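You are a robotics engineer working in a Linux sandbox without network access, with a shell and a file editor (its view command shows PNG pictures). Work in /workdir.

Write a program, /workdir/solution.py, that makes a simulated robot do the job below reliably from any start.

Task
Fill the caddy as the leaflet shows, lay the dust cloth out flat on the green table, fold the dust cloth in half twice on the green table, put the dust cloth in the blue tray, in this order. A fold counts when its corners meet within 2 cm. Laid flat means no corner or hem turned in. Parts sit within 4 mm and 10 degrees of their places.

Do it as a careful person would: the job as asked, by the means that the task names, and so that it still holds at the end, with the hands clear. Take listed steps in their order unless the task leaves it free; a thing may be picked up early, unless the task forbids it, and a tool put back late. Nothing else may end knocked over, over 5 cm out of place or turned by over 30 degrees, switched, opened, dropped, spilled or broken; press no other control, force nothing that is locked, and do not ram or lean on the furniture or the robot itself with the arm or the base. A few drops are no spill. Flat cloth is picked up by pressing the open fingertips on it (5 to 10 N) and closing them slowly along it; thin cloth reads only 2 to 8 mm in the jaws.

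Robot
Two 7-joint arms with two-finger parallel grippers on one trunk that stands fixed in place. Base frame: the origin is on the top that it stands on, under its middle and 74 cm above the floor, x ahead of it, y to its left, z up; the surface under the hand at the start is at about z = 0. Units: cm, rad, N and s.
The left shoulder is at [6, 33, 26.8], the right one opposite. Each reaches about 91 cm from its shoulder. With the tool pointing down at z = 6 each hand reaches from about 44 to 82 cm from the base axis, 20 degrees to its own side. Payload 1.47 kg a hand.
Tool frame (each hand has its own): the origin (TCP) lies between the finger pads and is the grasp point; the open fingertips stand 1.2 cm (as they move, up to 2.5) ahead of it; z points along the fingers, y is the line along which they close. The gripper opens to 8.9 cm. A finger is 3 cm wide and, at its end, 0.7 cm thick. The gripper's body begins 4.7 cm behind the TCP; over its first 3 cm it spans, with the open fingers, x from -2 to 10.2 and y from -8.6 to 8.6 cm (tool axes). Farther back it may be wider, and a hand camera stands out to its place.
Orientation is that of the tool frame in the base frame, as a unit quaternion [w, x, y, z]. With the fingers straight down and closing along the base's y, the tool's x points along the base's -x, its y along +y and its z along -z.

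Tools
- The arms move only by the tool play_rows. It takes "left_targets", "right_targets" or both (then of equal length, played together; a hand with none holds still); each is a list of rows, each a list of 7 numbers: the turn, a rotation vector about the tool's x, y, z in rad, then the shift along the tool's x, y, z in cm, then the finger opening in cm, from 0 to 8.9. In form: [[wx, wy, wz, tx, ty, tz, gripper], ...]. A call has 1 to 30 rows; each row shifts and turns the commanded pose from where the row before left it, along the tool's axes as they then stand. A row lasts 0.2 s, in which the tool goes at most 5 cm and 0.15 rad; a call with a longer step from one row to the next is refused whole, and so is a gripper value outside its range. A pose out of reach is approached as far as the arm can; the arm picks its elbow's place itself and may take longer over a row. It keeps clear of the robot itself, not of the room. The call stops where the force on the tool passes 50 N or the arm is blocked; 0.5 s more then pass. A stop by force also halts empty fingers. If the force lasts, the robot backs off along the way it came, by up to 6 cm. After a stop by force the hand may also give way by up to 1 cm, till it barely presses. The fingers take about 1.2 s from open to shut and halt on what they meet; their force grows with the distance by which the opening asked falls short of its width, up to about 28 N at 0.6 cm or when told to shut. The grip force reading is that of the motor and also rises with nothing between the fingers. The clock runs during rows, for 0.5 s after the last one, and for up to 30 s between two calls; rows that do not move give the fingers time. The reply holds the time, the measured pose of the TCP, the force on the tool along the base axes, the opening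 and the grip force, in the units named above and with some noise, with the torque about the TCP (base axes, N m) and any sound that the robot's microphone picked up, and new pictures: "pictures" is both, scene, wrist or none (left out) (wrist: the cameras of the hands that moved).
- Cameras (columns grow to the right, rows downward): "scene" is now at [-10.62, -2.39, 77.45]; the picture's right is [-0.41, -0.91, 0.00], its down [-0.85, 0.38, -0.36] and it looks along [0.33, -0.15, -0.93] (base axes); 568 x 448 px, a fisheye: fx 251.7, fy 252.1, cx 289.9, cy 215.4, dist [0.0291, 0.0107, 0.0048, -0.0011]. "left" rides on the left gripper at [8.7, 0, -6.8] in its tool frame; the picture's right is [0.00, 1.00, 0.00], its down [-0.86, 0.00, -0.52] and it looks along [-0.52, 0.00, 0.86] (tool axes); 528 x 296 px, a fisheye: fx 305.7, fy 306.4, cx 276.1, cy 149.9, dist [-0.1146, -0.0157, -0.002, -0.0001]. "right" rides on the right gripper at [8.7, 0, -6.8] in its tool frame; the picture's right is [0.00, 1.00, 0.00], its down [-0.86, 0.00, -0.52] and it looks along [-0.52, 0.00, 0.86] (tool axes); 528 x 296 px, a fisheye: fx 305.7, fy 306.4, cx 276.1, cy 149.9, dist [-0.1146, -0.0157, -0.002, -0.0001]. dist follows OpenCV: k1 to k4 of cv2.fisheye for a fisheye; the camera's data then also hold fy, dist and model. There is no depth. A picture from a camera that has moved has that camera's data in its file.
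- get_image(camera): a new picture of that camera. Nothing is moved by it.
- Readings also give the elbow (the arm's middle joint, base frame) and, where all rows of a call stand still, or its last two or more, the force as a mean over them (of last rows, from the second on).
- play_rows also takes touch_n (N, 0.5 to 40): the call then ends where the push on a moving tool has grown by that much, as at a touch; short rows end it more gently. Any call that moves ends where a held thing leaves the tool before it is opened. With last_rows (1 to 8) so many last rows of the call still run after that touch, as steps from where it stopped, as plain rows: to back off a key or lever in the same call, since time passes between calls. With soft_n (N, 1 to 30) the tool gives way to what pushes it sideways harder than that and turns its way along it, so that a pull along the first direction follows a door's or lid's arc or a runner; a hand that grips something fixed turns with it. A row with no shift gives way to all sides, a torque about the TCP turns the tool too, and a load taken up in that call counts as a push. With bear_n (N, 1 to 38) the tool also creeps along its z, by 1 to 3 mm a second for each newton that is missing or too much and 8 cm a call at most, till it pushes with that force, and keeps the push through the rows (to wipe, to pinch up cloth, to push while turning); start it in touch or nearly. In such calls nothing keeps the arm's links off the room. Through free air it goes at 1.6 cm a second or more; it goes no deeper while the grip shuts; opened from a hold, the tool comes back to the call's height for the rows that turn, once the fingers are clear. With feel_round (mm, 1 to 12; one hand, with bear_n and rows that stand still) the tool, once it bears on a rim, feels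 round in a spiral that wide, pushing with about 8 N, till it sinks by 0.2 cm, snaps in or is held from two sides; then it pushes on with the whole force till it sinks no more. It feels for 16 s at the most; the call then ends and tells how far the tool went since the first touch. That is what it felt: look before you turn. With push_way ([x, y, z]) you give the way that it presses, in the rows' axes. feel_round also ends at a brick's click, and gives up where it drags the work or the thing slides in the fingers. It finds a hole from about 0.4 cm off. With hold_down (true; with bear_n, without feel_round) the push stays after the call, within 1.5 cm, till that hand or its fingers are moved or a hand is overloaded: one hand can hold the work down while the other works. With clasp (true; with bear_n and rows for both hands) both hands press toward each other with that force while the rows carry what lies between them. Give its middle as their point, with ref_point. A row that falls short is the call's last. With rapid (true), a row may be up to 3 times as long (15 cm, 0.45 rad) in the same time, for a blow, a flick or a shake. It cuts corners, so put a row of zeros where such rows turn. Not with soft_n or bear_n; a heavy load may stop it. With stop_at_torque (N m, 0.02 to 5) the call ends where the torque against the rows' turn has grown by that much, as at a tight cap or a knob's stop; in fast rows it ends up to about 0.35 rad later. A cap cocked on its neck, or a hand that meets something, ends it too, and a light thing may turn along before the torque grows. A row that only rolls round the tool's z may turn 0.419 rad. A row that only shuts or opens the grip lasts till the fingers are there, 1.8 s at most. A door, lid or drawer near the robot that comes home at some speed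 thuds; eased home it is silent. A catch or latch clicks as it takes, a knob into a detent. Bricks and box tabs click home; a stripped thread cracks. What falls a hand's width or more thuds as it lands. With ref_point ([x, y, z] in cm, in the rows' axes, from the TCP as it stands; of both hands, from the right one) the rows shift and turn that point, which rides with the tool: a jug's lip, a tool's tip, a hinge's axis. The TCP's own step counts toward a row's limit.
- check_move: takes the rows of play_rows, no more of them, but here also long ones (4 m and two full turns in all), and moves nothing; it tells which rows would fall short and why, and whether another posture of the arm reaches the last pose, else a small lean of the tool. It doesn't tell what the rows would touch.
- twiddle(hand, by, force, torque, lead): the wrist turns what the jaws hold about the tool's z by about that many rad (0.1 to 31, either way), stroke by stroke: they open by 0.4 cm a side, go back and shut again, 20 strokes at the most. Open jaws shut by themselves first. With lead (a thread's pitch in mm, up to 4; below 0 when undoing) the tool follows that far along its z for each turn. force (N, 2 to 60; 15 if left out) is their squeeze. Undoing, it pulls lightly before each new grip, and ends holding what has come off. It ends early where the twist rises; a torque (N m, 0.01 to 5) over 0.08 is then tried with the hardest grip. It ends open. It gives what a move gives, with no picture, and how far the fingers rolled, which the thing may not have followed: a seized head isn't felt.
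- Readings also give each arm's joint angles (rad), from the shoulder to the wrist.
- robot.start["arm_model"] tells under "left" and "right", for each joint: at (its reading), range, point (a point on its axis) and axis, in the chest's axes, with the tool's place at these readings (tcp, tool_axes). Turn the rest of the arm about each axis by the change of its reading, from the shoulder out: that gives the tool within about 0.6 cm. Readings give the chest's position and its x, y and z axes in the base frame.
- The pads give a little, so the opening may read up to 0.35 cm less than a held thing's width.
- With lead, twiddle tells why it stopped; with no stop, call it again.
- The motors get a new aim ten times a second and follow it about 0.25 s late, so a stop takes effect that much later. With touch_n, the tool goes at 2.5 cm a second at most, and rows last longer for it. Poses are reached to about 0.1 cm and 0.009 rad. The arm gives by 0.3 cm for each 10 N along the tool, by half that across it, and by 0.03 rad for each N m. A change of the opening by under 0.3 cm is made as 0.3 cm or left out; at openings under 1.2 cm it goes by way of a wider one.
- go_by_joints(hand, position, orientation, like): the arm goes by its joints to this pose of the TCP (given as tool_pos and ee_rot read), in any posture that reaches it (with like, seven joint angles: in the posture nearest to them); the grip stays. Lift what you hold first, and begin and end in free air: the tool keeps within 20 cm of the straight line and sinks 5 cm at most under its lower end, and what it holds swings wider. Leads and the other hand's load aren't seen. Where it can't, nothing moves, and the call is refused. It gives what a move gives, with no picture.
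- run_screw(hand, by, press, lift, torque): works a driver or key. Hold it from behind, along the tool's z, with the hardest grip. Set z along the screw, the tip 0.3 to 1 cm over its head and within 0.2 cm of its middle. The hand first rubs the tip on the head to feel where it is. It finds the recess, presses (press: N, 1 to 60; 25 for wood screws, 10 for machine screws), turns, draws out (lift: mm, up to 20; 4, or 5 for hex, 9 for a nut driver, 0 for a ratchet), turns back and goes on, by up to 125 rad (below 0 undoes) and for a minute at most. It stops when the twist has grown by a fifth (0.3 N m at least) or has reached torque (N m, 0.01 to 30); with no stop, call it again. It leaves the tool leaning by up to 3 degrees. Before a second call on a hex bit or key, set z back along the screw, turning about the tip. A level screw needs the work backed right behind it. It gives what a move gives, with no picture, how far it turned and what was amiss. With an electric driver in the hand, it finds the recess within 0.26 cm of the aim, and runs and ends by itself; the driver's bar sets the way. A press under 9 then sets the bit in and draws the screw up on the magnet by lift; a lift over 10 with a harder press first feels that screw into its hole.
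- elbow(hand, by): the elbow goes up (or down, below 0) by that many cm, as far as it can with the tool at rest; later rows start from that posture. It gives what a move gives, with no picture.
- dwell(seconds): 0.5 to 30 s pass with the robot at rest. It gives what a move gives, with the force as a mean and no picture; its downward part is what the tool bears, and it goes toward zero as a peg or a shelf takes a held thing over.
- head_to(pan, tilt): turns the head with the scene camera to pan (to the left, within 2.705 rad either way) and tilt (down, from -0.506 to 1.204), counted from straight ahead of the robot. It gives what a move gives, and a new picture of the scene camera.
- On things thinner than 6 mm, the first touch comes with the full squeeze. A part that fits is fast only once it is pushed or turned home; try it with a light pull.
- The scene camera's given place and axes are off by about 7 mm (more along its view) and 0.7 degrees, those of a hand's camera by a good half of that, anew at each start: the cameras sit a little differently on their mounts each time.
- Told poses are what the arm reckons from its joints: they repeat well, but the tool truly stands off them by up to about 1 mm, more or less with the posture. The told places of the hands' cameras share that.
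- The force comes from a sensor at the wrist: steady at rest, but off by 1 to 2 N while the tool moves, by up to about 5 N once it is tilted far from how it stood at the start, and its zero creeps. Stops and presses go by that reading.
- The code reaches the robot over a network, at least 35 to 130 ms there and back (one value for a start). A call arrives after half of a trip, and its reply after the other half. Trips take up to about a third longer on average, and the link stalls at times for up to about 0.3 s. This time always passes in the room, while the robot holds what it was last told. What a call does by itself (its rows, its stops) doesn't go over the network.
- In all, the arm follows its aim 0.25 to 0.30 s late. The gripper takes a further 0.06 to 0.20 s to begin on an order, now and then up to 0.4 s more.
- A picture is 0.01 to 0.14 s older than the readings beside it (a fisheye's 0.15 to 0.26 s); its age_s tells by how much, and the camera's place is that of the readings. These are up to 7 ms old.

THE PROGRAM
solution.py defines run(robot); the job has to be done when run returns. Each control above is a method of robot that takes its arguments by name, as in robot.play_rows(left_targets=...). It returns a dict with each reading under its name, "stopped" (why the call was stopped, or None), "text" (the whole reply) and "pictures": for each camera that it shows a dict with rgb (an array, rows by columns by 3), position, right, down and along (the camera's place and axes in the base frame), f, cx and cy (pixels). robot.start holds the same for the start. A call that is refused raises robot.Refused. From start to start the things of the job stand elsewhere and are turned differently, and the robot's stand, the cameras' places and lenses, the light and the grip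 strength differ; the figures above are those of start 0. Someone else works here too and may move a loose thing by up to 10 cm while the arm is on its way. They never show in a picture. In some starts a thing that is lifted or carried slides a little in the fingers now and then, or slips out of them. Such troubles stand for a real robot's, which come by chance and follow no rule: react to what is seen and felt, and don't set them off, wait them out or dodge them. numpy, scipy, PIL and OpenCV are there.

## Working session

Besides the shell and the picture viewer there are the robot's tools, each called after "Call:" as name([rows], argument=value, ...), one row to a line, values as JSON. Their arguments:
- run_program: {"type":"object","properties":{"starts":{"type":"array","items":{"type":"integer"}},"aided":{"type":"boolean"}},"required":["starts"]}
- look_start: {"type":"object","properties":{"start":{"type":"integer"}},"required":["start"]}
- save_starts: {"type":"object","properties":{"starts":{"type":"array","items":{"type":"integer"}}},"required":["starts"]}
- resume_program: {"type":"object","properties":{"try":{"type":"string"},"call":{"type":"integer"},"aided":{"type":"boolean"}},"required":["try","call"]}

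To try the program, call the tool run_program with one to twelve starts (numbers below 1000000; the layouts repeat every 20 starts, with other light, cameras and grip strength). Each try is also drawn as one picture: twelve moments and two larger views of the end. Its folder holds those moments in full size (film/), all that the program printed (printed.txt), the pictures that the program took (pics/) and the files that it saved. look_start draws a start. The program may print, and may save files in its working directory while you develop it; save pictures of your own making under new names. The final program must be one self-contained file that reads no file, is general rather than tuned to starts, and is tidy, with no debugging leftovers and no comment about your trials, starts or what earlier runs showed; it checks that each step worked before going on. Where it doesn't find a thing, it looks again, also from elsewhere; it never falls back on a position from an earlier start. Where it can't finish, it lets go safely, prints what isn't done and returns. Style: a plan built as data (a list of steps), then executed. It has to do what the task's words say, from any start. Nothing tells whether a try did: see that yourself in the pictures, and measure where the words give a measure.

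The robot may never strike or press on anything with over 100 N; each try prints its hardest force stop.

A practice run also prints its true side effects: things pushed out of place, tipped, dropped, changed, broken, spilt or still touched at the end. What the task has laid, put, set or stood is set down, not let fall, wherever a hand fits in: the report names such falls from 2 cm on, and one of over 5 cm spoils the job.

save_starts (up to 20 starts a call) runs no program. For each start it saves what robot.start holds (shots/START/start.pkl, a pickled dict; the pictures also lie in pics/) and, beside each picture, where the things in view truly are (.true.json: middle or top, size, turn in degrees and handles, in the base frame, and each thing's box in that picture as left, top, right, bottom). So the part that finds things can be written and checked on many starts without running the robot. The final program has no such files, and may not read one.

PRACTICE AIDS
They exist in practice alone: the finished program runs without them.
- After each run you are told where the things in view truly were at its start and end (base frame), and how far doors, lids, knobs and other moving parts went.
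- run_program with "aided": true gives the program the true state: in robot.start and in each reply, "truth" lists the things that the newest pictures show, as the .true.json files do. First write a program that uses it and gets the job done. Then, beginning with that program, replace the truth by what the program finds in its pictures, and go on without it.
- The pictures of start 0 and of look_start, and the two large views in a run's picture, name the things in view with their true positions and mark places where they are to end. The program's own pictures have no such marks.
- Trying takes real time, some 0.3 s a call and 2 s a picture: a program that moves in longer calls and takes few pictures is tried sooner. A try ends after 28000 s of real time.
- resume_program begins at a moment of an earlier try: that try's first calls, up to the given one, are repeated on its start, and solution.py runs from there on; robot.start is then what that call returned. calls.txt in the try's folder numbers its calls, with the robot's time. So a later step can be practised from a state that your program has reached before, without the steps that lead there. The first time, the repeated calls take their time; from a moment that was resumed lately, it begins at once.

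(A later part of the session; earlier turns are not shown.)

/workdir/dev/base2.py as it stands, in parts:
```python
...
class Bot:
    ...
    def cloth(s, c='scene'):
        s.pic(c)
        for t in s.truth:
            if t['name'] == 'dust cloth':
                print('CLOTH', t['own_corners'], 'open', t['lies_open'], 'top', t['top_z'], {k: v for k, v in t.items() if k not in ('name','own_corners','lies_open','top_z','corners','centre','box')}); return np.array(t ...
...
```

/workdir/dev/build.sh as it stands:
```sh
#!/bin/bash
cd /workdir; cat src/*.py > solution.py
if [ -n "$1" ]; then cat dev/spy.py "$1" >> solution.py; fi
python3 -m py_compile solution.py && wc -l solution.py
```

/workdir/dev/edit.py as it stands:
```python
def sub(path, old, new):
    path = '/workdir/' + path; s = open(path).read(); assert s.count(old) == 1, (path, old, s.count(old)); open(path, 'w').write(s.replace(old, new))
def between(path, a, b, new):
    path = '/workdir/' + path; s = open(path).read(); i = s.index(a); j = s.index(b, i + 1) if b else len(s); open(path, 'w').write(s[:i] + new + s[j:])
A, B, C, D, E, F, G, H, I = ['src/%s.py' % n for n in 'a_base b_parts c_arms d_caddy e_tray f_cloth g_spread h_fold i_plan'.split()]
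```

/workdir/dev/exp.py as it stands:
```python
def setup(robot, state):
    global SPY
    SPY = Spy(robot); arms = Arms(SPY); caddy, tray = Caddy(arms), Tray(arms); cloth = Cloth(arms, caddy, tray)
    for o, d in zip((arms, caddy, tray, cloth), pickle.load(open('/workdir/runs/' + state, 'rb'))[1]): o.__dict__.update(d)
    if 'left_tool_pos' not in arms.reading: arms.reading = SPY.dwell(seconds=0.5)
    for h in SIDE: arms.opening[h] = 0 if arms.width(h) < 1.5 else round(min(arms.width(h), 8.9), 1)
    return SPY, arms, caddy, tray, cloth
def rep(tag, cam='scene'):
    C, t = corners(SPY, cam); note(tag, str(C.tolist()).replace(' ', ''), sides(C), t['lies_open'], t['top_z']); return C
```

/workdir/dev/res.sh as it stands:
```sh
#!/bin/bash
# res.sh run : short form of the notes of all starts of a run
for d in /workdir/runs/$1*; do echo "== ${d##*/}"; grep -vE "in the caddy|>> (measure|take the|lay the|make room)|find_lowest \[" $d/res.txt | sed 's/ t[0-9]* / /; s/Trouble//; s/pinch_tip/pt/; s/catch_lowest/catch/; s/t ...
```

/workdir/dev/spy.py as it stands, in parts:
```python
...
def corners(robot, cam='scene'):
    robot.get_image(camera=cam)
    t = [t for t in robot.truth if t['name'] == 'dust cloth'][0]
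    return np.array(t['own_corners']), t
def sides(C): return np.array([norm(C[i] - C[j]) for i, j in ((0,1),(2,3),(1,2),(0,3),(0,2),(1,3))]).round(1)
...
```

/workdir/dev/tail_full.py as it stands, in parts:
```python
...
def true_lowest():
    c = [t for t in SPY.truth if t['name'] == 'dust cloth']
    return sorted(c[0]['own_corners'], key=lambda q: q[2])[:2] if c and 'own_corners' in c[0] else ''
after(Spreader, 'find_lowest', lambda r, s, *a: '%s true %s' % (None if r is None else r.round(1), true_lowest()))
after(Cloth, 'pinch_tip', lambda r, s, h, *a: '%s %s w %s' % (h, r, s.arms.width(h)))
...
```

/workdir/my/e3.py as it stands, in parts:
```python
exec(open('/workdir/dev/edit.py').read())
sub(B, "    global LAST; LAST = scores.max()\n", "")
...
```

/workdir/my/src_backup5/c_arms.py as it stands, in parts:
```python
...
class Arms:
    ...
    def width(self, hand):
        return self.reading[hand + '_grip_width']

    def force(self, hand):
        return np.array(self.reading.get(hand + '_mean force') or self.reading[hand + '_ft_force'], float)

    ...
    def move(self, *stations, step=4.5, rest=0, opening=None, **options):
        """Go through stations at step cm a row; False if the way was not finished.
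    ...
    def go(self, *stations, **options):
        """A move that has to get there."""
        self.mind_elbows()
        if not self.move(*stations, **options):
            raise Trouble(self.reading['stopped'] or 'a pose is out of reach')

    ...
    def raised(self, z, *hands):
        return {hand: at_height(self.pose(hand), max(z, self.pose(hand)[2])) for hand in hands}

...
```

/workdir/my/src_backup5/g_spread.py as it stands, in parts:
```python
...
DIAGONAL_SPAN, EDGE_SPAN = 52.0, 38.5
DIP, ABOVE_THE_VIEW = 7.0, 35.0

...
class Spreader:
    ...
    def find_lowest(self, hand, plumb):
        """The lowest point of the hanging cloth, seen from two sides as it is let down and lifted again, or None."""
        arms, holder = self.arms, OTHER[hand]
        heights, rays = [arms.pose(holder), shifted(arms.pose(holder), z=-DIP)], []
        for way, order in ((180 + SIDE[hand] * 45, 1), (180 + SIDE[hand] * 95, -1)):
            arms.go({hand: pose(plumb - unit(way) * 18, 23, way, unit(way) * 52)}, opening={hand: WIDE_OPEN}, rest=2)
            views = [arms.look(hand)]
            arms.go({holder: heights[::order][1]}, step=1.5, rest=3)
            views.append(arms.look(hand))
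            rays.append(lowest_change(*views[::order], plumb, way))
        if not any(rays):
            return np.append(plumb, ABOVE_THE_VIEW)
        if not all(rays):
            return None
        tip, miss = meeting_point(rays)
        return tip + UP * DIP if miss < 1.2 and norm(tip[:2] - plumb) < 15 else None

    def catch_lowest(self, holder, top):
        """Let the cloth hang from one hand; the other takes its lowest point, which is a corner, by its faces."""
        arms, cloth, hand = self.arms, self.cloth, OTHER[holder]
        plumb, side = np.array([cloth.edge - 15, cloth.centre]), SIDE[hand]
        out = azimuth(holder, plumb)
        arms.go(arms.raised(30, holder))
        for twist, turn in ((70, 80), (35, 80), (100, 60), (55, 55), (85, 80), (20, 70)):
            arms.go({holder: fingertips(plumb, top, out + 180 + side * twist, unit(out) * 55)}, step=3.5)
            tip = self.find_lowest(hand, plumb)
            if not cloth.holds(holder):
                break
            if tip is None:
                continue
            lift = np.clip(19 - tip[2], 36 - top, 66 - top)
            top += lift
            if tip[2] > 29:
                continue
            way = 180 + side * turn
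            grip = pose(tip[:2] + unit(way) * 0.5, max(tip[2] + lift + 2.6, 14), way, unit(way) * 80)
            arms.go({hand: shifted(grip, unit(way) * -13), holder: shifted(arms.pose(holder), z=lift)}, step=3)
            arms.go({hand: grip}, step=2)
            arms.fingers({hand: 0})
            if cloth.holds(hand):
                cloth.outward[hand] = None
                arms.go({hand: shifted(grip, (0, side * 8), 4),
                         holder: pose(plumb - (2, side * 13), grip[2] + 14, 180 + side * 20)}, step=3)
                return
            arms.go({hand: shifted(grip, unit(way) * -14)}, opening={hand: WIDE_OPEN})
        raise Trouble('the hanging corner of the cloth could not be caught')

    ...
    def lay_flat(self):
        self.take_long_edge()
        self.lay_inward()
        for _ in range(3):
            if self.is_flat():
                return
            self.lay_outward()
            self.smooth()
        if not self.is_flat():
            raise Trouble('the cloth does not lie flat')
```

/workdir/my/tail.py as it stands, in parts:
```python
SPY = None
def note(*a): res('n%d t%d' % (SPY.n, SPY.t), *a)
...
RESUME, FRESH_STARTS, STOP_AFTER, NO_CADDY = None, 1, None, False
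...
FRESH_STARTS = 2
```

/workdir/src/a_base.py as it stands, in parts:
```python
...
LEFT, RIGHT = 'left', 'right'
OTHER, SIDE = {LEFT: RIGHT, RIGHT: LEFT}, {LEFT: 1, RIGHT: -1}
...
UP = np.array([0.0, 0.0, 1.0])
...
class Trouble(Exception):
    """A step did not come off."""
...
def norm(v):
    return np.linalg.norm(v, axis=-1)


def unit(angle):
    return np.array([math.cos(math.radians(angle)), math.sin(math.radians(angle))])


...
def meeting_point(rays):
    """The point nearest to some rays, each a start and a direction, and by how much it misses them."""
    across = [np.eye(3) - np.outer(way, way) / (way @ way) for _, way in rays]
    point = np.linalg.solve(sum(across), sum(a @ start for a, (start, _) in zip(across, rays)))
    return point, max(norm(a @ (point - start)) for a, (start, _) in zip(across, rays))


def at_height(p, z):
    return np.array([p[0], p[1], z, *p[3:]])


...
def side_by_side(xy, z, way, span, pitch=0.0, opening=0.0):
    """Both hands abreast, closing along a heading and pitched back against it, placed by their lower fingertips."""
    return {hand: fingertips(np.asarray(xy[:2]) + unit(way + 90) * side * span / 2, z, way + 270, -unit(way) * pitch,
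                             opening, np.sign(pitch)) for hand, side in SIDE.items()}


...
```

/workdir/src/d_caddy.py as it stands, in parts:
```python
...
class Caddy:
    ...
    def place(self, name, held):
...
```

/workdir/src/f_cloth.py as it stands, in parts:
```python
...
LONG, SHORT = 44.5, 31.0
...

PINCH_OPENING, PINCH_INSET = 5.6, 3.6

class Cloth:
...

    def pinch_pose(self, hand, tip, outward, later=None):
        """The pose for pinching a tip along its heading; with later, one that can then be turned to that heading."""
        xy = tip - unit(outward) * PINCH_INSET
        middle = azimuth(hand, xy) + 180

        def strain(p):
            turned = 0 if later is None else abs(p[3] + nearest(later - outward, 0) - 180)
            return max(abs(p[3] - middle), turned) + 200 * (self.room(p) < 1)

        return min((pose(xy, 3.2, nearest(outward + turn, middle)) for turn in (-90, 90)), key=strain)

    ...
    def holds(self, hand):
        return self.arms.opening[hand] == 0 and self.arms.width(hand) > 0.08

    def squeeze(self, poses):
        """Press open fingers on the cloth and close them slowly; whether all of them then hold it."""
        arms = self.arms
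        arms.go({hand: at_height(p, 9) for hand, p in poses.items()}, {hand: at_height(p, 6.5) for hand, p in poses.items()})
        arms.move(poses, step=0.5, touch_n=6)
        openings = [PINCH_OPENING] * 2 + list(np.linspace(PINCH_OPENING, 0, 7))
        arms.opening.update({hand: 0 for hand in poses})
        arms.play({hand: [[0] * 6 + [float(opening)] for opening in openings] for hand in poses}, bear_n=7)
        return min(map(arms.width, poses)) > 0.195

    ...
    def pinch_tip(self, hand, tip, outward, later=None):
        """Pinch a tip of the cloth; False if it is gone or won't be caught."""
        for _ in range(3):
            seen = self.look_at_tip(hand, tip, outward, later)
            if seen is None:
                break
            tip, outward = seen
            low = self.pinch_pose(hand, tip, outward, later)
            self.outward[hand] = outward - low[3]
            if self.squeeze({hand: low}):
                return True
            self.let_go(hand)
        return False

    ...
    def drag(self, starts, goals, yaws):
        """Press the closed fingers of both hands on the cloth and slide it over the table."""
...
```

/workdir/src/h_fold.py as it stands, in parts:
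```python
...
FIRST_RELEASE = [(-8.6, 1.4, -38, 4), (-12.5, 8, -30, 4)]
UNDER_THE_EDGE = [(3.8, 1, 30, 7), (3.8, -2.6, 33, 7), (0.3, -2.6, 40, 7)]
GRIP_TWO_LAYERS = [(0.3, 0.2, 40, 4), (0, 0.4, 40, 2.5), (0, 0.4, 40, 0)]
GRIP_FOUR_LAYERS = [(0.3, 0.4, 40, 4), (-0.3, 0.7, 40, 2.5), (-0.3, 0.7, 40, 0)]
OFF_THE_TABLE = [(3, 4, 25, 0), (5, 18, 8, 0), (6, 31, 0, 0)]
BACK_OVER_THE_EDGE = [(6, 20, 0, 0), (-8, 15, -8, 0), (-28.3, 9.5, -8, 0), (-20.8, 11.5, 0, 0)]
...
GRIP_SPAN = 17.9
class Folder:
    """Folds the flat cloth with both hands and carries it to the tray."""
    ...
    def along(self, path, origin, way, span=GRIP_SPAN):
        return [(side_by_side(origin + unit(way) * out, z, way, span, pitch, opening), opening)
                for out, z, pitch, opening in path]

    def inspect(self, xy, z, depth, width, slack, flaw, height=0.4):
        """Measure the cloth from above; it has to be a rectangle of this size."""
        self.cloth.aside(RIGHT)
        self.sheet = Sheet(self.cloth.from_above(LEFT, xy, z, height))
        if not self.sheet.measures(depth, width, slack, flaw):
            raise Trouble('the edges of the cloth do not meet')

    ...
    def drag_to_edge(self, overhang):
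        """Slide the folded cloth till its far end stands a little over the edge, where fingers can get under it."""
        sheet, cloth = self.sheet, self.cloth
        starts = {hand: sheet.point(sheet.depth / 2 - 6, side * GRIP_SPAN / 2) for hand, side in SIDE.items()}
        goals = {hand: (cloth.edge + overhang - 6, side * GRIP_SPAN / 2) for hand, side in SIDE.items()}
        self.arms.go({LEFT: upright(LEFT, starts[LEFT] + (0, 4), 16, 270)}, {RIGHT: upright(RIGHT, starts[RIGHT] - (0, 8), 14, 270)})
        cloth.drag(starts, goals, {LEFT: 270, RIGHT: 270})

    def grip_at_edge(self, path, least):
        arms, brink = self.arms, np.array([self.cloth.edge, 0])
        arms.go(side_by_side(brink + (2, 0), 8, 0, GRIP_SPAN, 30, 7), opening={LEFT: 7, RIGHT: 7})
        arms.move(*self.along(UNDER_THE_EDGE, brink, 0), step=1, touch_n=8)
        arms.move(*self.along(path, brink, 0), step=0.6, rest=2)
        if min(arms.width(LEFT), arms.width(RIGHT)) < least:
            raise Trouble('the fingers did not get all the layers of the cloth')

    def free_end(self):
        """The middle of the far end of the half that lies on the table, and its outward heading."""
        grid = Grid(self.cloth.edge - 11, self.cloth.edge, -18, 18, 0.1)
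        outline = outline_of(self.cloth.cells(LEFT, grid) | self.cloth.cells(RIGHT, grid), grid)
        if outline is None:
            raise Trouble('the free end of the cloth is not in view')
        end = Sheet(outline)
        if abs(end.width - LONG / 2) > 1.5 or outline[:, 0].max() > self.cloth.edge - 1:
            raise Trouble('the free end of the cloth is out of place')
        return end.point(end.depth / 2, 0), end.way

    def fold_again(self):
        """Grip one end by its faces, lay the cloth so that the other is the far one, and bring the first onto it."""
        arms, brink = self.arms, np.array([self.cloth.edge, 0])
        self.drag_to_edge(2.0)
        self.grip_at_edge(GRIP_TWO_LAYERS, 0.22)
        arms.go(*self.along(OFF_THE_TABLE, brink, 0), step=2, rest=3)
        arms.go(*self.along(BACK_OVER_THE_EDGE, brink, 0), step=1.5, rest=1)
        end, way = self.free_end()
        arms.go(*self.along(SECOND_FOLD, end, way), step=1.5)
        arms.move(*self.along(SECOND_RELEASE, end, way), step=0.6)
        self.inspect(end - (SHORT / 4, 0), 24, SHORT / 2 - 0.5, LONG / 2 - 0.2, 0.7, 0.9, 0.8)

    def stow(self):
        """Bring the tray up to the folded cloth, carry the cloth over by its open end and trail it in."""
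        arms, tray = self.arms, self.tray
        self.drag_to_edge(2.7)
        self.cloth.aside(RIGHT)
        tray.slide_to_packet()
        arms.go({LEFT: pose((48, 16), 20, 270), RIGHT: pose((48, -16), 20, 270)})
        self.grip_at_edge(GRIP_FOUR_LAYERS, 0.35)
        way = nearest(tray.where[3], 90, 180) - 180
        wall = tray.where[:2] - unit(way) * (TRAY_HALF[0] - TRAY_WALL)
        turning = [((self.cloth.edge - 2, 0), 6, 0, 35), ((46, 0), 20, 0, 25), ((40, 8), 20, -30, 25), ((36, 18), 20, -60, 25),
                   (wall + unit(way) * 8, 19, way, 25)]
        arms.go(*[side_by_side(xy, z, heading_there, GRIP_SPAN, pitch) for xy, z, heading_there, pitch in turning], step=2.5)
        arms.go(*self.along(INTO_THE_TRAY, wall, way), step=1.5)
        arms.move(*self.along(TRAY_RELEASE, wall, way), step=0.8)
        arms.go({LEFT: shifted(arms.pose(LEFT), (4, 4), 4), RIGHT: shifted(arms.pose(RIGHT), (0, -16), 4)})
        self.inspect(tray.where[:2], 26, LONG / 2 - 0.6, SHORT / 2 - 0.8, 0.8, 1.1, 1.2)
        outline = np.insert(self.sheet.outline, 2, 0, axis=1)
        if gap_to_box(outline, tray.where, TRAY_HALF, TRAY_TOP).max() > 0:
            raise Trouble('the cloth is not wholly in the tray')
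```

```bash
cd /workdir; cat > my/e1.py <<'E'
exec(open('/workdir/dev/edit.py').read())
sub(F, "PINCH_OPENING, PINCH_INSET = 5.6, 3.6", "PINCH_OPENING, PINCH_INSETS, PINCH_FORCE = 5.6, (3.6, 4.1, 4.7), 8.5")
sub(F, "def pinch_pose(self, hand, tip, outward, later=None):", "def pinch_pose(self, hand, tip, outward, later=None, inset=PINCH_INSETS[0]):")
sub(F, "xy = tip - unit(outward) * PINCH_INSET", "xy = tip - unit(outward) * inset")
sub(F, '''{hand: at_height(p, 6.5) for hand, p in poses.items()})
''', '''{hand: at_height(p, 6.5) for hand, p in poses.items()},
                rest=2)
        unloaded = np.mean([arms.force(hand)[2] for hand in poses])
''')
sub(F, "for hand in poses}, bear_n=7)", "for hand in poses},\n                  bear_n=float(PINCH_FORCE + np.clip(unloaded, -2, 2)))")
sub(F, '''        for _ in range(3):
            seen = self.look_at_tip''', '''        for inset in PINCH_INSETS:
            seen = self.look_at_tip''')
sub(F, "low = self.pinch_pose(hand, tip, outward, later)", "low = self.pinch_pose(hand, tip, outward, later, inset)")
sub(G, "DIP, ABOVE_THE_VIEW = 7.0, 35.0", "DIP, TOP_OF_THE_VIEW = 7.0, 22.0")
sub(G, '''        """The lowest point of the hanging cloth, seen from two sides as it is let down and lifted again, or None."""
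''', '''        """The lowest point of the hanging cloth, seen from two sides as it is let down and lifted again.

        Also tells whether the two views agree; if not, only the height means something.
        """
''')
between(G, "        if not any(rays):", "    def catch_lowest", '''        if all(rays):
            tip, miss = meeting_point(rays)
            if miss < 1.2 and norm(tip[:2] - plumb) < 15 and tip[2] < TOP_OF_THE_VIEW:
                return tip + UP * DIP, True
        return np.append(plumb, min([sum(ray)[2] for ray in rays if ray], default=TOP_OF_THE_VIEW + 8) + DIP), False

''')
sub(G, '''            tip = self.find_lowest(hand, plumb)
            if not cloth.holds(holder):
                break
            if tip is None:
                continue
''', '''            tip, sure = self.find_lowest(hand, plumb)
            if not cloth.holds(holder):
                break
''')
sub(G, "            if tip[2] > 29:\n", "            if not sure:\n")
sub('/workdir/dev/tail_full.py', "(None if r is None else r.round(1), true_lowest())", "(r[0].round(1) if r[1] else 'None z%.0f' % r[0][2], true_lowest())")
E
python3 my/e1.py; sed -n '/def find_lowest/,/def change_over/p' src/g_spread.py | head -50; cat dev/exp.py; cat my/t3.py; cat dev/last.sh
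```

```text
    def find_lowest(self, hand, plumb):
        """The lowest point of the hanging cloth, seen from two sides as it is let down and lifted again.

        Also tells whether the two views agree; if not, only the height means something.
        """
        arms, holder = self.arms, OTHER[hand]
        heights, rays = [arms.pose(holder), shifted(arms.pose(holder), z=-DIP)], []
        for way, order in ((180 + SIDE[hand] * 45, 1), (180 + SIDE[hand] * 95, -1)):
            arms.go({hand: pose(plumb - unit(way) * 18, 23, way, unit(way) * 52)}, opening={hand: WIDE_OPEN}, rest=2)
            views = [arms.look(hand)]
            arms.go({holder: heights[::order][1]}, step=1.5, rest=3)
            views.append(arms.look(hand))
            rays.append(lowest_change(*views[::order], plumb, way))
        if all(rays):
            tip, miss = meeting_point(rays)
            if miss < 1.2 and norm(tip[:2] - plumb) < 15 and tip[2] < TOP_OF_THE_VIEW:
                return tip + UP * DIP, True
        return np.append(plumb, min([sum(ray)[2] for ray in rays if ray], default=TOP_OF_THE_VIEW + 8) + DIP), False

    def catch_lowest(self, holder, top):
        """Let the cloth hang from one hand; the other takes its lowest point, which is a corner, by its faces."""
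        arms, cloth, hand = self.arms, self.cloth, OTHER[holder]
        plumb, side = np.array([cloth.edge - 15, cloth.centre]), SIDE[hand]
        out = azimuth(holder, plumb)
        arms.go(arms.raised(30, holder))
        for twist, turn in ((70, 80), (35, 80), (100, 60), (55, 55), (85, 80), (20, 70)):
            arms.go({holder: fingertips(plumb, top, out + 180 + side * twist, unit(out) * 55)}, step=3.5)
            tip, sure = self.find_lowest(hand, plumb)
            if not cloth.holds(holder):
                break
            lift = np.clip(19 - tip[2], 36 - top, 66 - top)
            top += lift
            if not sure:
                continue
            way = 180 + side * turn
            grip = pose(tip[:2] + unit(way) * 0.5, max(tip[2] + lift + 2.6, 14), way, unit(way) * 80)
            arms.go({hand: shifted(grip, unit(way) * -13), holder: shifted(arms.pose(holder), z=lift)}, step=3)
            arms.go({hand: grip}, step=2)
            arms.fingers({hand: 0})
            if cloth.holds(hand):
                cloth.outward[hand] = None
                arms.go({hand: shifted(grip, (0, side * 8), 4),
                         holder: pose(plumb - (2, side * 13), grip[2] + 14, 180 + side * 20)}, step=3)
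                return
            arms.go({hand: shifted(grip, unit(way) * -14)}, opening={hand: WIDE_OPEN})
        raise Trouble('the hanging corner of the cloth could not be caught')

    def change_over(self):
def setup(robot, state):
    global SPY
    SPY = Spy(robot); arms = Arms(SPY); caddy, tray = Caddy(arms), Tray(arms); cloth = Cloth(arms, caddy, tray)
    for o, d in zip((arms, caddy, tray, cloth), pickle.load(open('/workdir/runs/' + state, 'rb'))[1]): o.__dict__.update(d)
    if 'left_tool_pos' not in arms.reading: arms.reading = SPY.dwell(seconds=0.5)
    for h in SIDE: arms.opening[h] = 0 if arms.width(h) < 1.5 else round(min(arms.width(h), 8.9), 1)
    return SPY, arms, caddy, tray, cloth
def rep(tag, cam='scene'):
    C, t = corners(SPY, cam); note(tag, str(C.tolist()).replace(' ', ''), sides(C), t['lies_open'], t['top_z']); return C
V = [([(11, 5.3, 28, 0), (13.8, 2.5, 30, 0)], [(15, 2.2, 35, 5), (19.5, 1.8, 20, 5), (20.7, 6, 10, 5), (20.7, 14, 0, 5)]),
     ([(11.5, 6, 28, 0), (15.5, 2.5, 30, 0)], [(16.5, 2.2, 35, 5), (19.5, 1.8, 20, 5), (20.5, 6, 10, 5), (20.5, 14, 0, 5)]),
     ([(11, 5.3, 28, 0), (13.8, 2.5, 30, 0)], [(15.3, 2.3, 35, 2.5), (19.5, 2.5, 18, 2.5), (20.5, 6, 10, 2.5), (20.5, 14, 0, 2.5)])]
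def run(robot):
    robot, arms, caddy, tray, cloth = setup(robot, '058_start76/state_296.pkl')
    into, release = variant(V)
    tray.where = pose((33.0, 26.5), 0, 90.4)
    f = Folder(cloth)
    way = nearest(tray.where[3], 90, 180) - 180
    wall = tray.where[:2] - unit(way) * (TRAY_HALF[0] - TRAY_WALL)
    turning = [((cloth.edge - 2, 0), 6, 0, 35), ((46, 0), 20, 0, 25), ((40, 8), 20, -30, 25), ((36, 18), 20, -60, 25), (wall + unit(way) * 8, 19, way, 25)]
    arms.go(*[side_by_side(xy, z, heading_there, GRIP_SPAN, pitch) for xy, z, heading_there, pitch in turning], step=2.5)
    arms.go(*f.along(INTO_THE_TRAY[:3] + into, wall, way), step=1.5)
    for st in f.along(release, wall, way):
        arms.move(st, step=0.8); rep('rel', 'left')
#!/bin/bash
# last.sh cam n cols scale : notes and last n pictures of the newest run
d=$(ls -d /workdir/runs/* | tail -1); cat $d/res.txt | cut -c1-200
python3 - <<PY
import sys, glob, cv2; sys.path.insert(0, '/workdir/dev'); from pics import *
fs = sorted(glob.glob('$d/pics/*$1.png'), key=lambda f: int(f.split('/')[-1].split('_')[0]))[-$2:]
montage([label(cv2.imread(f), f.split('/')[-1]) for f in fs], $3, $4)
PYTraceback (most recent call last):
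  File "/workdir/my/e1.py", line 39, in <module>
    sub('/workdir/dev/tail_full.py', "(None if r is None else r.round(1), true_lowest())", "(r[0].round(1) if r[1] else 'None z%.0f' % r[0][2], true_lowest())")
    ~~~^^^^^^^^^^^^^^^^^^^^^^^^^^^^^^^^^^^^^^^^^^^^^^^^^^^^^^^^^^^^^^^^^^^^^^^^^^^^^^^^^^^^^^^^^^^^^^^^^^^^^^^^^^^^^^^^^^^^^^^^^^^^^^^^^^^^^^^^^^^^^^^^^^^^^^^^^
  File "<string>", line 2, in sub
FileNotFoundError: [Errno 2] No such file or directory: '/workdir//workdir/dev/tail_full.py'
```

```bash
cd /workdir; python3 - <<'E'
p='/workdir/dev/tail_full.py'; s=open(p).read()
s=s.replace("(None if r is None else r.round(1), true_lowest())", "(r[0].round(1) if r[1] else 'None z%.0f' % r[0][2], true_lowest())"); open(p,'w').write(s)
E
sed -i 's|s/find_lowest None.\*/lowest None/|s/find_lowest None \\(z[0-9]*\\).*/lowest? \\1/|' dev/res.sh
cat > my/t3.py <<'E'
def run(robot):
    robot, arms, caddy, tray, cloth = setup(robot, '058_start76/state_296.pkl')
    f = Folder(cloth); brink = np.array([cloth.edge, 0])
    def w(): return [arms.width(h) for h in SIDE], [arms.force(h)[2] for h in SIDE]
    def away():
        arms.move(*f.along([(0.3, 0.3, 40, 5), (2.5, -2.6, 36, 7), (3.8, -2.6, 33, 7), (3.8, 1, 30, 7)], brink, 0), step=1)
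    rep('held', 'left'); away(); rep('free', 'left')
    for st in f.along(UNDER_THE_EDGE[1:] + GRIP_FOUR_LAYERS, brink, 0):
        arms.move(st, step=0.6, rest=2); rep(str(w()), 'left')
    away(); rep('free', 'left')
    new = [(3.8, -2.6, 33, 7), (1.3, -2.6, 40, 7), (1.3, -0.3, 40, 6), (0.8, 0.4, 40, 5), (-0.3, 1.2, 40, 3), (-0.3, 1.2, 40, 0)]
    for st in f.along(new, brink, 0):
        arms.move(st, step=0.6, rest=2); rep(str(w()), 'left')
E
cat dev/tail_full.py dev/exp.py my/t3.py > my/tail.py; dev/build.sh my/tail.py
```

```text
1881 solution.py
```

Call:
resume_program(try="058_start76", call=322, aided=true)

```text
start 76: the program ran to its end; ended at 720 s after 27 calls; force stops 0; side effects: kit cloth is still touched; picture: runs/062_start76/film.png
truly, at the start (base frame, cm): touch-up caddy middle [40.8, -41.4, 2.7], turned 172.0 degrees; green paint sample middle [35.4, -60.4, 3.0], turned -166.0 degrees; blue paint sample middle [17.2, -43.3, 3.0], turned -70.0 degrees; yellow paint sample middle [40.8, -71.7, 3.0], turned 167.0 degrees; small tape roll middle [22.9, -62.9, 1.2], turned 73.0 degrees; round sash brush middle [46.0, -53.0, 6.9], turned 90.0 degrees; dust cloth middle [27.6, -17.3, 2.3], its own corners [[34.5, -6.6, 0.2], [23.1, -8.9, 0.1], [20.9, -11.8, 0.1], [25.7, -27.4, 0.2]], 22% lying open; green table top [24.0, -20.0, 0.0], turned 90.0 degrees; blue tray top [25.4, 12.3, 0.4], turned 79.0 degrees; leaflet middle [5.2, -69.0, 13.3], turned 90.0 degrees; blue tray middle [25.4, 12.3, 1.8], turned 79.0 degrees
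truly, at the end (base frame, cm): touch-up caddy middle [40.8, -41.4, 2.7], turned 172.0 degrees; yellow paint sample middle [34.3, -43.4, 3.6], turned -174.0 degrees; round sash brush middle [35.2, -37.2, 6.9], turned 90.0 degrees; dust cloth middle [49.4, 0.0, 0.5], its own corners [[54.1, -10.8, 0.3], [55.3, -10.3, 4.3], [55.9, -9.6, 3.2], [55.0, -9.8, 1.8]], 24% lying open; green table top [24.0, -20.0, 0.0], turned 90.0 degrees; blue tray top [33.1, 26.5, 0.4], turned 90.0 degrees; blue tray middle [33.1, 26.5, 1.8], turned 90.0 degrees
```

```bash
cd /workdir; dev/last.sh left 14 4 0.75
```

```text
n1 t0 held [[55.7,-10.4,3.1],[55.3,-10.7,3.1],[55.5,-10.0,3.2],[55.7,-10.2,3.3]] [0.5 0.3 0.7 0.3 0.5 0.7] 0.24 3.9
n3 t692 free [[56.2,-10.6,-1.5],[56.2,-10.9,0.5],[56.4,-10.3,-0.5],[56.5,-10.5,-1.2]] [2.  0.7 1.2 0.4 1.1 1.8] 0.26 2.1
n5 t695 ([6.97, 6.99], [np.float64(-0.12), np.float64(-0.05)]) [[56.2,-10.6,-1.5],[56.2,-10.9,0.5],[56.4,-10.3,-0.5],[56.5,-10.5,-1.2]] [2.  0.7 1.2 0.4 1.1 1.8] 0.26 2.1
n7 t697 ([6.97, 6.99], [np.float64(-0.16), np.float64(-0.15)]) [[55.0,-10.7,-1.4],[56.1,-10.8,1.3],[56.5,-10.2,0.3],[55.2,-10.5,-1.2]] [2.9 2.  1.2 0.3 2.3 2.7] 0.26 2.2
n9 t699 ([4.05, 4.0], [np.float64(-0.18), np.float64(-0.06)]) [[55.9,-10.1,2.5],[54.8,-10.5,3.9],[55.5,-9.8,3.3],[56.1,-9.9,2.7]] [1.8 0.9 1.2 0.3 0.9 1.9] 0.24 4.2
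n11 t701 ([2.23, 2.53], [np.float64(-0.05), np.float64(0.01)]) [[55.3,-10.1,3.3],[53.9,-10.4,4.8],[54.8,-9.7,4.2],[55.4,-9.8,3.6]] [2.1 0.9 1.3 0.4 1.1 2. ] 0.23 4.8
n13 t703 ([0.81, 0.55], [np.float64(4.21), np.float64(3.14)]) [[55.7,-9.3,3.1],[55.5,-10.4,3.3],[55.6,-9.4,3.4],[55.9,-9.3,3.5]] [1.1 0.3 1.  0.4 0.3 1.2] 0.23 3.7
n15 t707 free [[56.4,-10.0,-2.3],[56.6,-11.0,-0.3],[56.6,-10.2,-1.7],[56.7,-10.1,-2.1]] [2.2 0.4 1.6 0.4 0.7 2. ] 0.25 1.8
n17 t710 ([6.97, 6.99], [np.float64(-0.04), np.float64(0.06)]) [[56.4,-10.0,-2.3],[56.6,-11.0,-0.3],[56.6,-10.2,-1.7],[56.7,-10.1,-2.1]] [2.2 0.4 1.6 0.4 0.7 2. ] 0.25 1.8
n19 t712 ([6.97, 6.99], [np.float64(-0.01), np.float64(0.03)]) [[55.2,-10.3,-2.2],[56.9,-10.9,0.8],[56.1,-10.3,-1.3],[55.4,-10.2,-2.0]] [3.5 1.  2.3 0.3 1.3 3.3] 0.25 1.8
n21 t714 ([6.0, 6.0], [np.float64(-0.04), np.float64(-0.08)]) [[55.1,-10.8,-1.0],[55.9,-10.4,3.7],[56.6,-9.8,1.6],[56.0,-10.0,0.8]] [4.8 1.  2.3 2.2 3.2 2.9] 0.24 3.7
n23 t715 ([4.99, 4.99], [np.float64(-0.15), np.float64(-0.06)]) [[54.7,-10.8,-0.2],[55.2,-10.4,4.6],[56.0,-9.9,2.3],[55.5,-10.0,1.5]] [4.8 0.9 2.5 2.  3.  3.1] 0.23 4.6
n25 t718 ([2.97, 2.99], [np.float64(0.06), np.float64(-0.05)]) [[53.8,-10.8,0.7],[54.2,-10.3,5.2],[54.6,-10.0,3.2],[54.2,-10.0,2.4]] [4.5 0.9 2.1 1.9 2.7 2.8] 0.23 5.2
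n27 t720 ([0.32, 1.56], [np.float64(0.2), np.float64(0.09)]) [[54.1,-10.8,0.3],[55.3,-10.3,4.3],[55.9,-9.6,3.2],[55.0,-9.8,1.8]] [4.2 1.7 1.4 2.  3.6 2.6] 0.24 4.4
```

View /workdir/my/a.png

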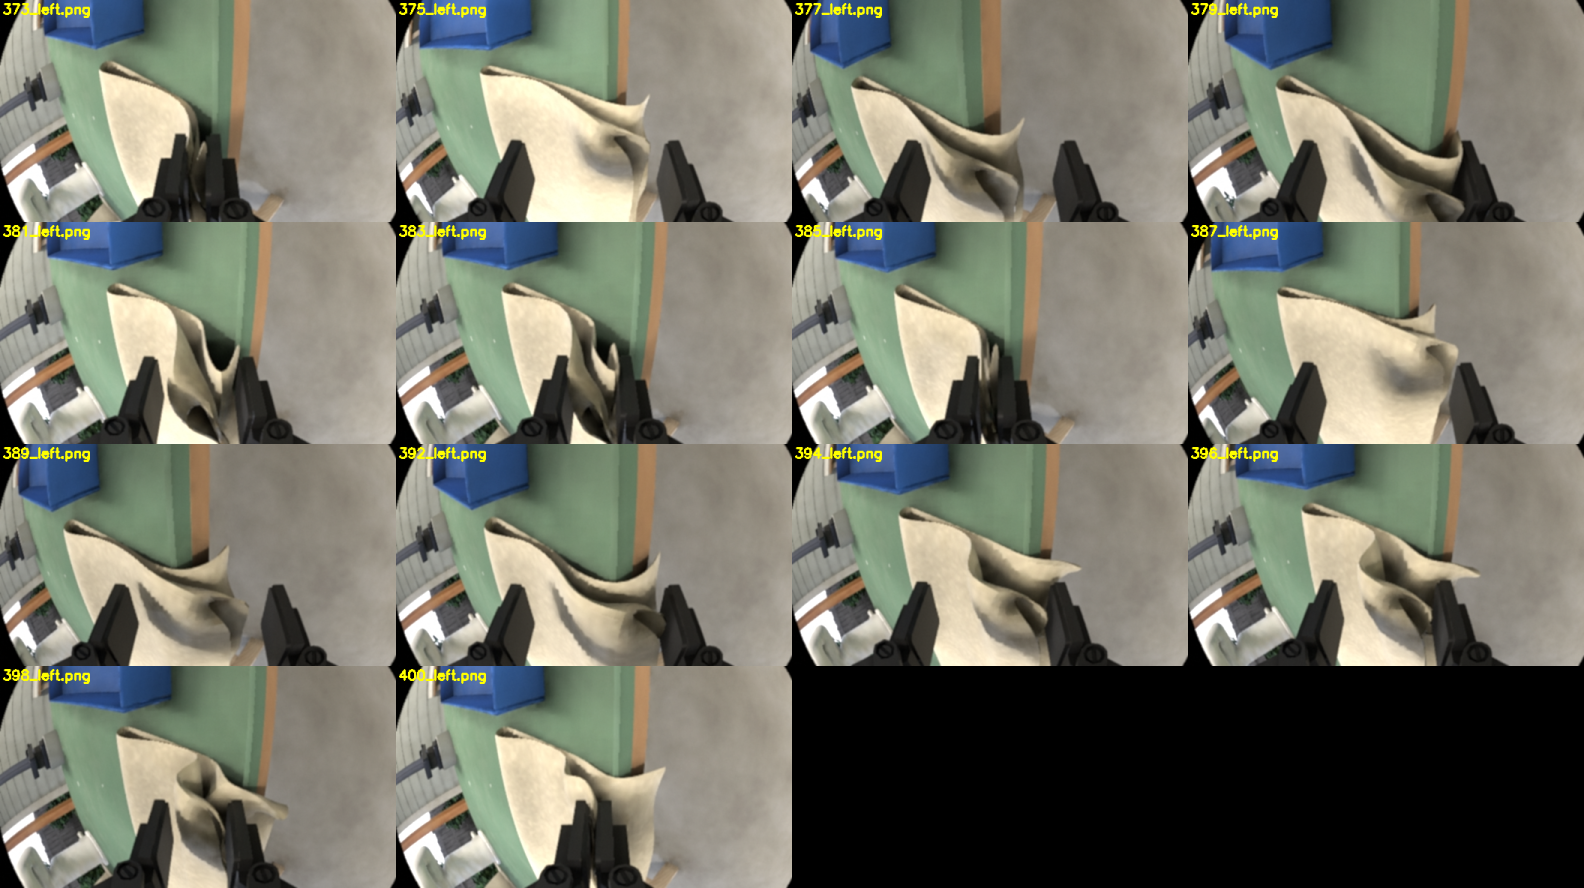

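```bash
cd /workdir; cat > my/t3.py <<'E'
def run(robot):
    robot, arms, caddy, tray, cloth = setup(robot, '058_start76/state_296.pkl')
    f = Folder(cloth); brink = np.array([cloth.edge, 0])
    def w(): return [arms.width(h) for h in SIDE], [float(arms.force(h)[2]) for h in SIDE]
    def away():
        arms.move(*f.along([(0.3, 0.3, 40, 5), (2.5, -2.6, 36, 7), (3.8, -2.6, 33, 7)], brink, 0), step=1)
    away(); rep('free', 'left')
    new = [(3.8, -3.8, 36, 8.5), (0.3, -3.8, 40, 8.5), (0.7, -2, 40, 7), (0.5, -0.8, 40, 5.5), (0, 0.3, 40, 4), (-0.3, 0.7, 40, 2.5), (-0.3, 0.7, 40, 0)]
    for st in f.along(new, brink, 0):
        arms.move(st, step=0.6, rest=2); rep(str(w()), 'left')
E
cat dev/tail_full.py dev/exp.py my/t3.py > my/tail.py; dev/build.sh my/tail.py
```

```text
1878 solution.py
```

Call:
resume_program(try="058_start76", call=322, aided=true)

```text
start 76: the program ran to its end; ended at 706 s after 16 calls; force stops 0; side effects: kit cloth is still touched; picture: runs/063_start76/film.png
truly, at the start (base frame, cm): touch-up caddy middle [40.8, -41.4, 2.7], turned 172.0 degrees; green paint sample middle [35.4, -60.4, 3.0], turned -166.0 degrees; blue paint sample middle [17.2, -43.3, 3.0], turned -70.0 degrees; yellow paint sample middle [40.8, -71.7, 3.0], turned 167.0 degrees; small tape roll middle [22.9, -62.9, 1.2], turned 73.0 degrees; round sash brush middle [46.0, -53.0, 6.9], turned 90.0 degrees; dust cloth middle [27.6, -17.3, 2.3], its own corners [[34.5, -6.6, 0.2], [23.1, -8.9, 0.1], [20.9, -11.8, 0.1], [25.7, -27.4, 0.2]], 22% lying open; green table top [24.0, -20.0, 0.0], turned 90.0 degrees; blue tray top [25.4, 12.3, 0.4], turned 79.0 degrees; leaflet middle [5.2, -69.0, 13.3], turned 90.0 degrees; blue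 tray middle [25.4, 12.3, 1.8], turned 79.0 degrees
truly, at the end (base frame, cm): touch-up caddy middle [40.8, -41.4, 2.7], turned 172.0 degrees; yellow paint sample middle [34.3, -43.4, 3.6], turned -174.0 degrees; round sash brush middle [35.2, -37.2, 6.9], turned 90.0 degrees; dust cloth middle [49.6, -0.3, 0.8], its own corners [[55.6, -10.6, 3.0], [55.2, -10.8, 3.1], [55.5, -10.2, 3.2], [55.7, -10.3, 3.3]], 24% lying open; green table top [24.0, -20.0, 0.0], turned 90.0 degrees; blue tray top [33.1, 26.5, 0.4], turned 90.0 degrees; blue tray middle [33.1, 26.5, 1.8], turned 90.0 degrees
```

```bash
cd /workdir; dev/last.sh left 8 4 0.75
```

```text
n2 t692 free [[56.3,-10.6,-1.5],[56.2,-10.9,0.5],[56.5,-10.2,-0.6],[56.6,-10.5,-1.1]] [2.  0.6 1.3 0.5 1.  1.7] 0.26 2.1
n4 t694 ([8.49, 8.49], [-0.03, -0.08]) [[56.3,-10.6,-1.5],[56.2,-10.9,0.5],[56.5,-10.2,-0.6],[56.6,-10.5,-1.1]] [2.  0.6 1.3 0.5 1.  1.7] 0.26 2.1
n6 t696 ([8.49, 8.49], [-0.35, -0.07]) [[56.0,-10.6,-1.5],[56.2,-10.9,0.8],[56.5,-10.2,-0.2],[56.3,-10.5,-1.2]] [2.3 1.1 1.3 0.4 1.4 2. ] 0.26 2.1
n8 t698 ([6.97, 6.97], [-0.19, -0.11]) [[56.5,-10.7,0.4],[55.9,-11.0,1.4],[56.4,-10.4,0.8],[56.7,-10.3,0.7]] [1.2 0.3 1.  0.5 0.5 1.3] 0.26 2.9
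n10 t700 ([5.47, 5.57], [-0.09, -0.04]) [[56.2,-10.7,1.5],[55.5,-11.0,1.9],[56.0,-10.4,1.8],[56.4,-10.4,1.8]] [0.9 0.4 0.8 0.5 0.5 1.1] 0.25 3.8
n12 t701 ([3.96, 4.05], [-0.07, 0.03]) [[55.7,-10.6,2.6],[55.0,-10.9,2.9],[55.5,-10.2,2.8],[55.8,-10.3,2.9]] [0.8 0.3 0.9 0.4 0.5 1. ] 0.25 4.7
n14 t703 ([2.48, 2.48], [-0.15, -0.05]) [[55.4,-10.6,3.0],[54.7,-10.8,3.3],[55.3,-10.2,3.2],[55.6,-10.3,3.3]] [0.8 0.3 0.9 0.5 0.5 1. ] 0.24 4.8
n16 t705 ([0.76, 0.48], [3.56, 3.63]) [[55.6,-10.6,3.0],[55.2,-10.8,3.1],[55.5,-10.2,3.2],[55.7,-10.3,3.3]] [0.5 0.2 0.7 0.4 0.5 0.7] 0.24 3.8
```

View /workdir/my/a.png

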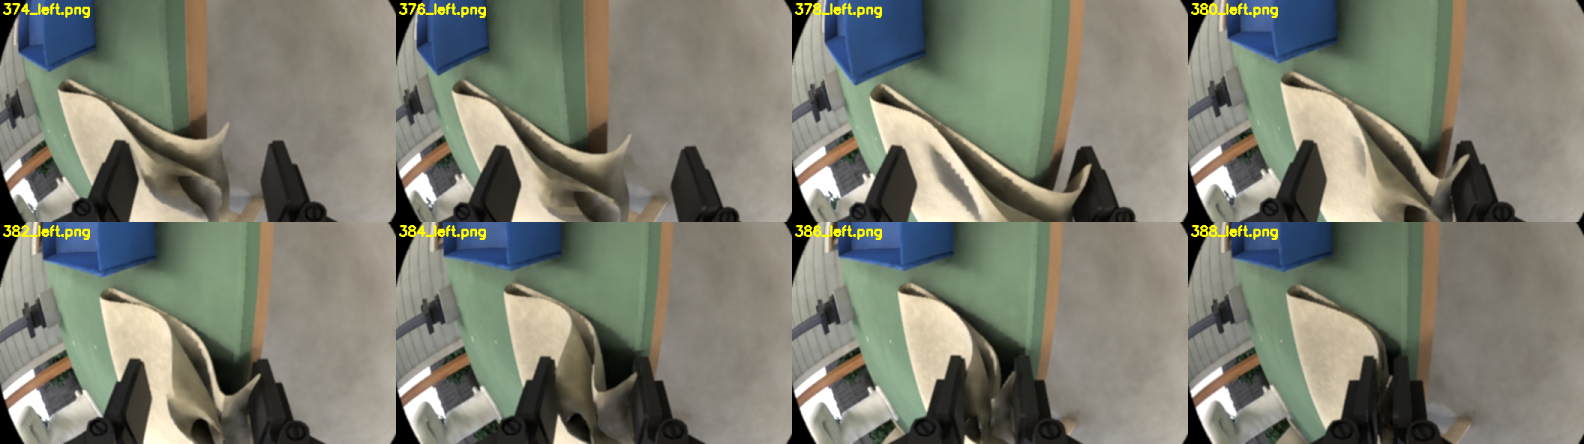

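```bash
cd /workdir; cat > my/e1.py <<'E'
exec(open('/workdir/dev/edit.py').read())
between(H, "UNDER_THE_EDGE = ", "OFF_THE_TABLE", '''UNDER_THE_EDGE = [(3.8, 1, 30, 8.5), (3.8, -3.8, 36, 8.5), (0.3, -3.8, 40, 8.5)]
LIFT_THE_FLAP = [(0.7, -2, 40, 7), (0.5, -0.8, 40, 5.5), (0.1, 0.2, 40, 4)]
ON_TWO_LAYERS, ON_FOUR_LAYERS = (0, 0.4), (-0.3, 0.7)
''')
between(H, "    def grip_at_edge", "    def free_end", '''    def grip_at_edge(self, place, least):
        """Lift the overhanging flap with the lower fingers and close on it, anew if a layer stands across the jaws."""
        arms, brink = self.arms, np.array([self.cloth.edge, 0])
        arms.go(side_by_side(brink + (2, 0), 8, 0, GRIP_SPAN, 30, 8.5), opening={LEFT: 8.5, RIGHT: 8.5})
        arms.move(*self.along(UNDER_THE_EDGE, brink, 0), step=1, touch_n=8)
        arms.move(*self.along(LIFT_THE_FLAP, brink, 0), step=0.6)
        for higher in (0, 0, 0.5, 1.0):
            arms.move(*self.along([(place[0], place[1] + higher, 40, opening) for opening in (2.5, 0)], brink, 0), step=0.6, rest=2)
            if max(map(arms.width, SIDE)) < 1:
                break
        if min(map(arms.width, SIDE)) < least:
            raise Trouble('the fingers did not get all the layers of the cloth')

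''')
sub(H, "GRIP_TWO_LAYERS, 0.22", "ON_TWO_LAYERS, 0.22")
sub(H, "GRIP_FOUR_LAYERS, 0.35", "ON_FOUR_LAYERS, 0.35")
E
python3 my/e1.py
cat > my/t4.py <<'E'
NO_CADDY = True; FRESH_STARTS = 2
_stow = Folder.stow
PATHS = {'old': ([(3.8, 1, 30, 7), (3.8, -2.6, 33, 7), (0.3, -2.6, 40, 7)], [(0.3, 0.4, 40, 4)]), 'new': (UNDER_THE_EDGE, LIFT_THE_FLAP)}
def stow(f):
    arms, cloth = f.arms, f.cloth; brink = np.array([cloth.edge, 0])
    def w(): return [arms.width(h) for h in SIDE]
    if not getattr(f, 'tested', 0):
      f.tested = 1
      for over, names in ((2.7, ('new', 'old')), (2.2, ('new', 'old')), (3.2, ('new',)), (2.7, ('new',))):
        f.drag_to_edge(over)
        for name in names:
            under, lift = PATHS[name]
            arms.go(side_by_side(brink + (2, 0), 8, 0, GRIP_SPAN, 30, under[0][3]), opening={LEFT: under[0][3], RIGHT: under[0][3]})
            C0 = corners(SPY, 'left')[0]
            arms.move(*f.along(under, brink, 0), step=1, touch_n=8); arms.move(*f.along(lift, brink, 0), step=0.6)
            ws = []
            for higher in (0, 0, 0.5, 1.0):
                arms.move(*f.along([(-0.3, 0.7 + higher, 40, o) for o in (2.5, 0)], brink, 0), step=0.6, rest=2); ws.append(w())
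                if max(w()) < 1: break
            C = corners(SPY, 'left')[0]
            note('GRIP', over, name, 'low', C0[0, [0, 2]], 'w', *ws, 'gap', sides(C).max())
            arms.move(*f.along([(-0.3, 0.7, 40, 3)] + lift[::-1] + under[::-1], brink, 0), step=1.2)
        arms.go(arms.raised(14, LEFT, RIGHT))
        cloth.drag({h: (cloth.edge + over - 6, s * GRIP_SPAN / 2) for h, s in SIDE.items()}, {h: (cloth.edge - 10, s * GRIP_SPAN / 2) for h, s in SIDE.items()}, {LEFT: 270, RIGHT: 270})
        try: f.inspect((cloth.edge - 12, 0), 24, SHORT / 2 - 0.5, LONG / 2 - 0.2, 0.7, 0.9, 0.8)
        except Trouble: pass
    _stow(f)
Folder.stow = stow
E
cat dev/tail_full.py my/t4.py > my/tail.py; dev/build.sh my/tail.py
```

```text
1892 solution.py
```

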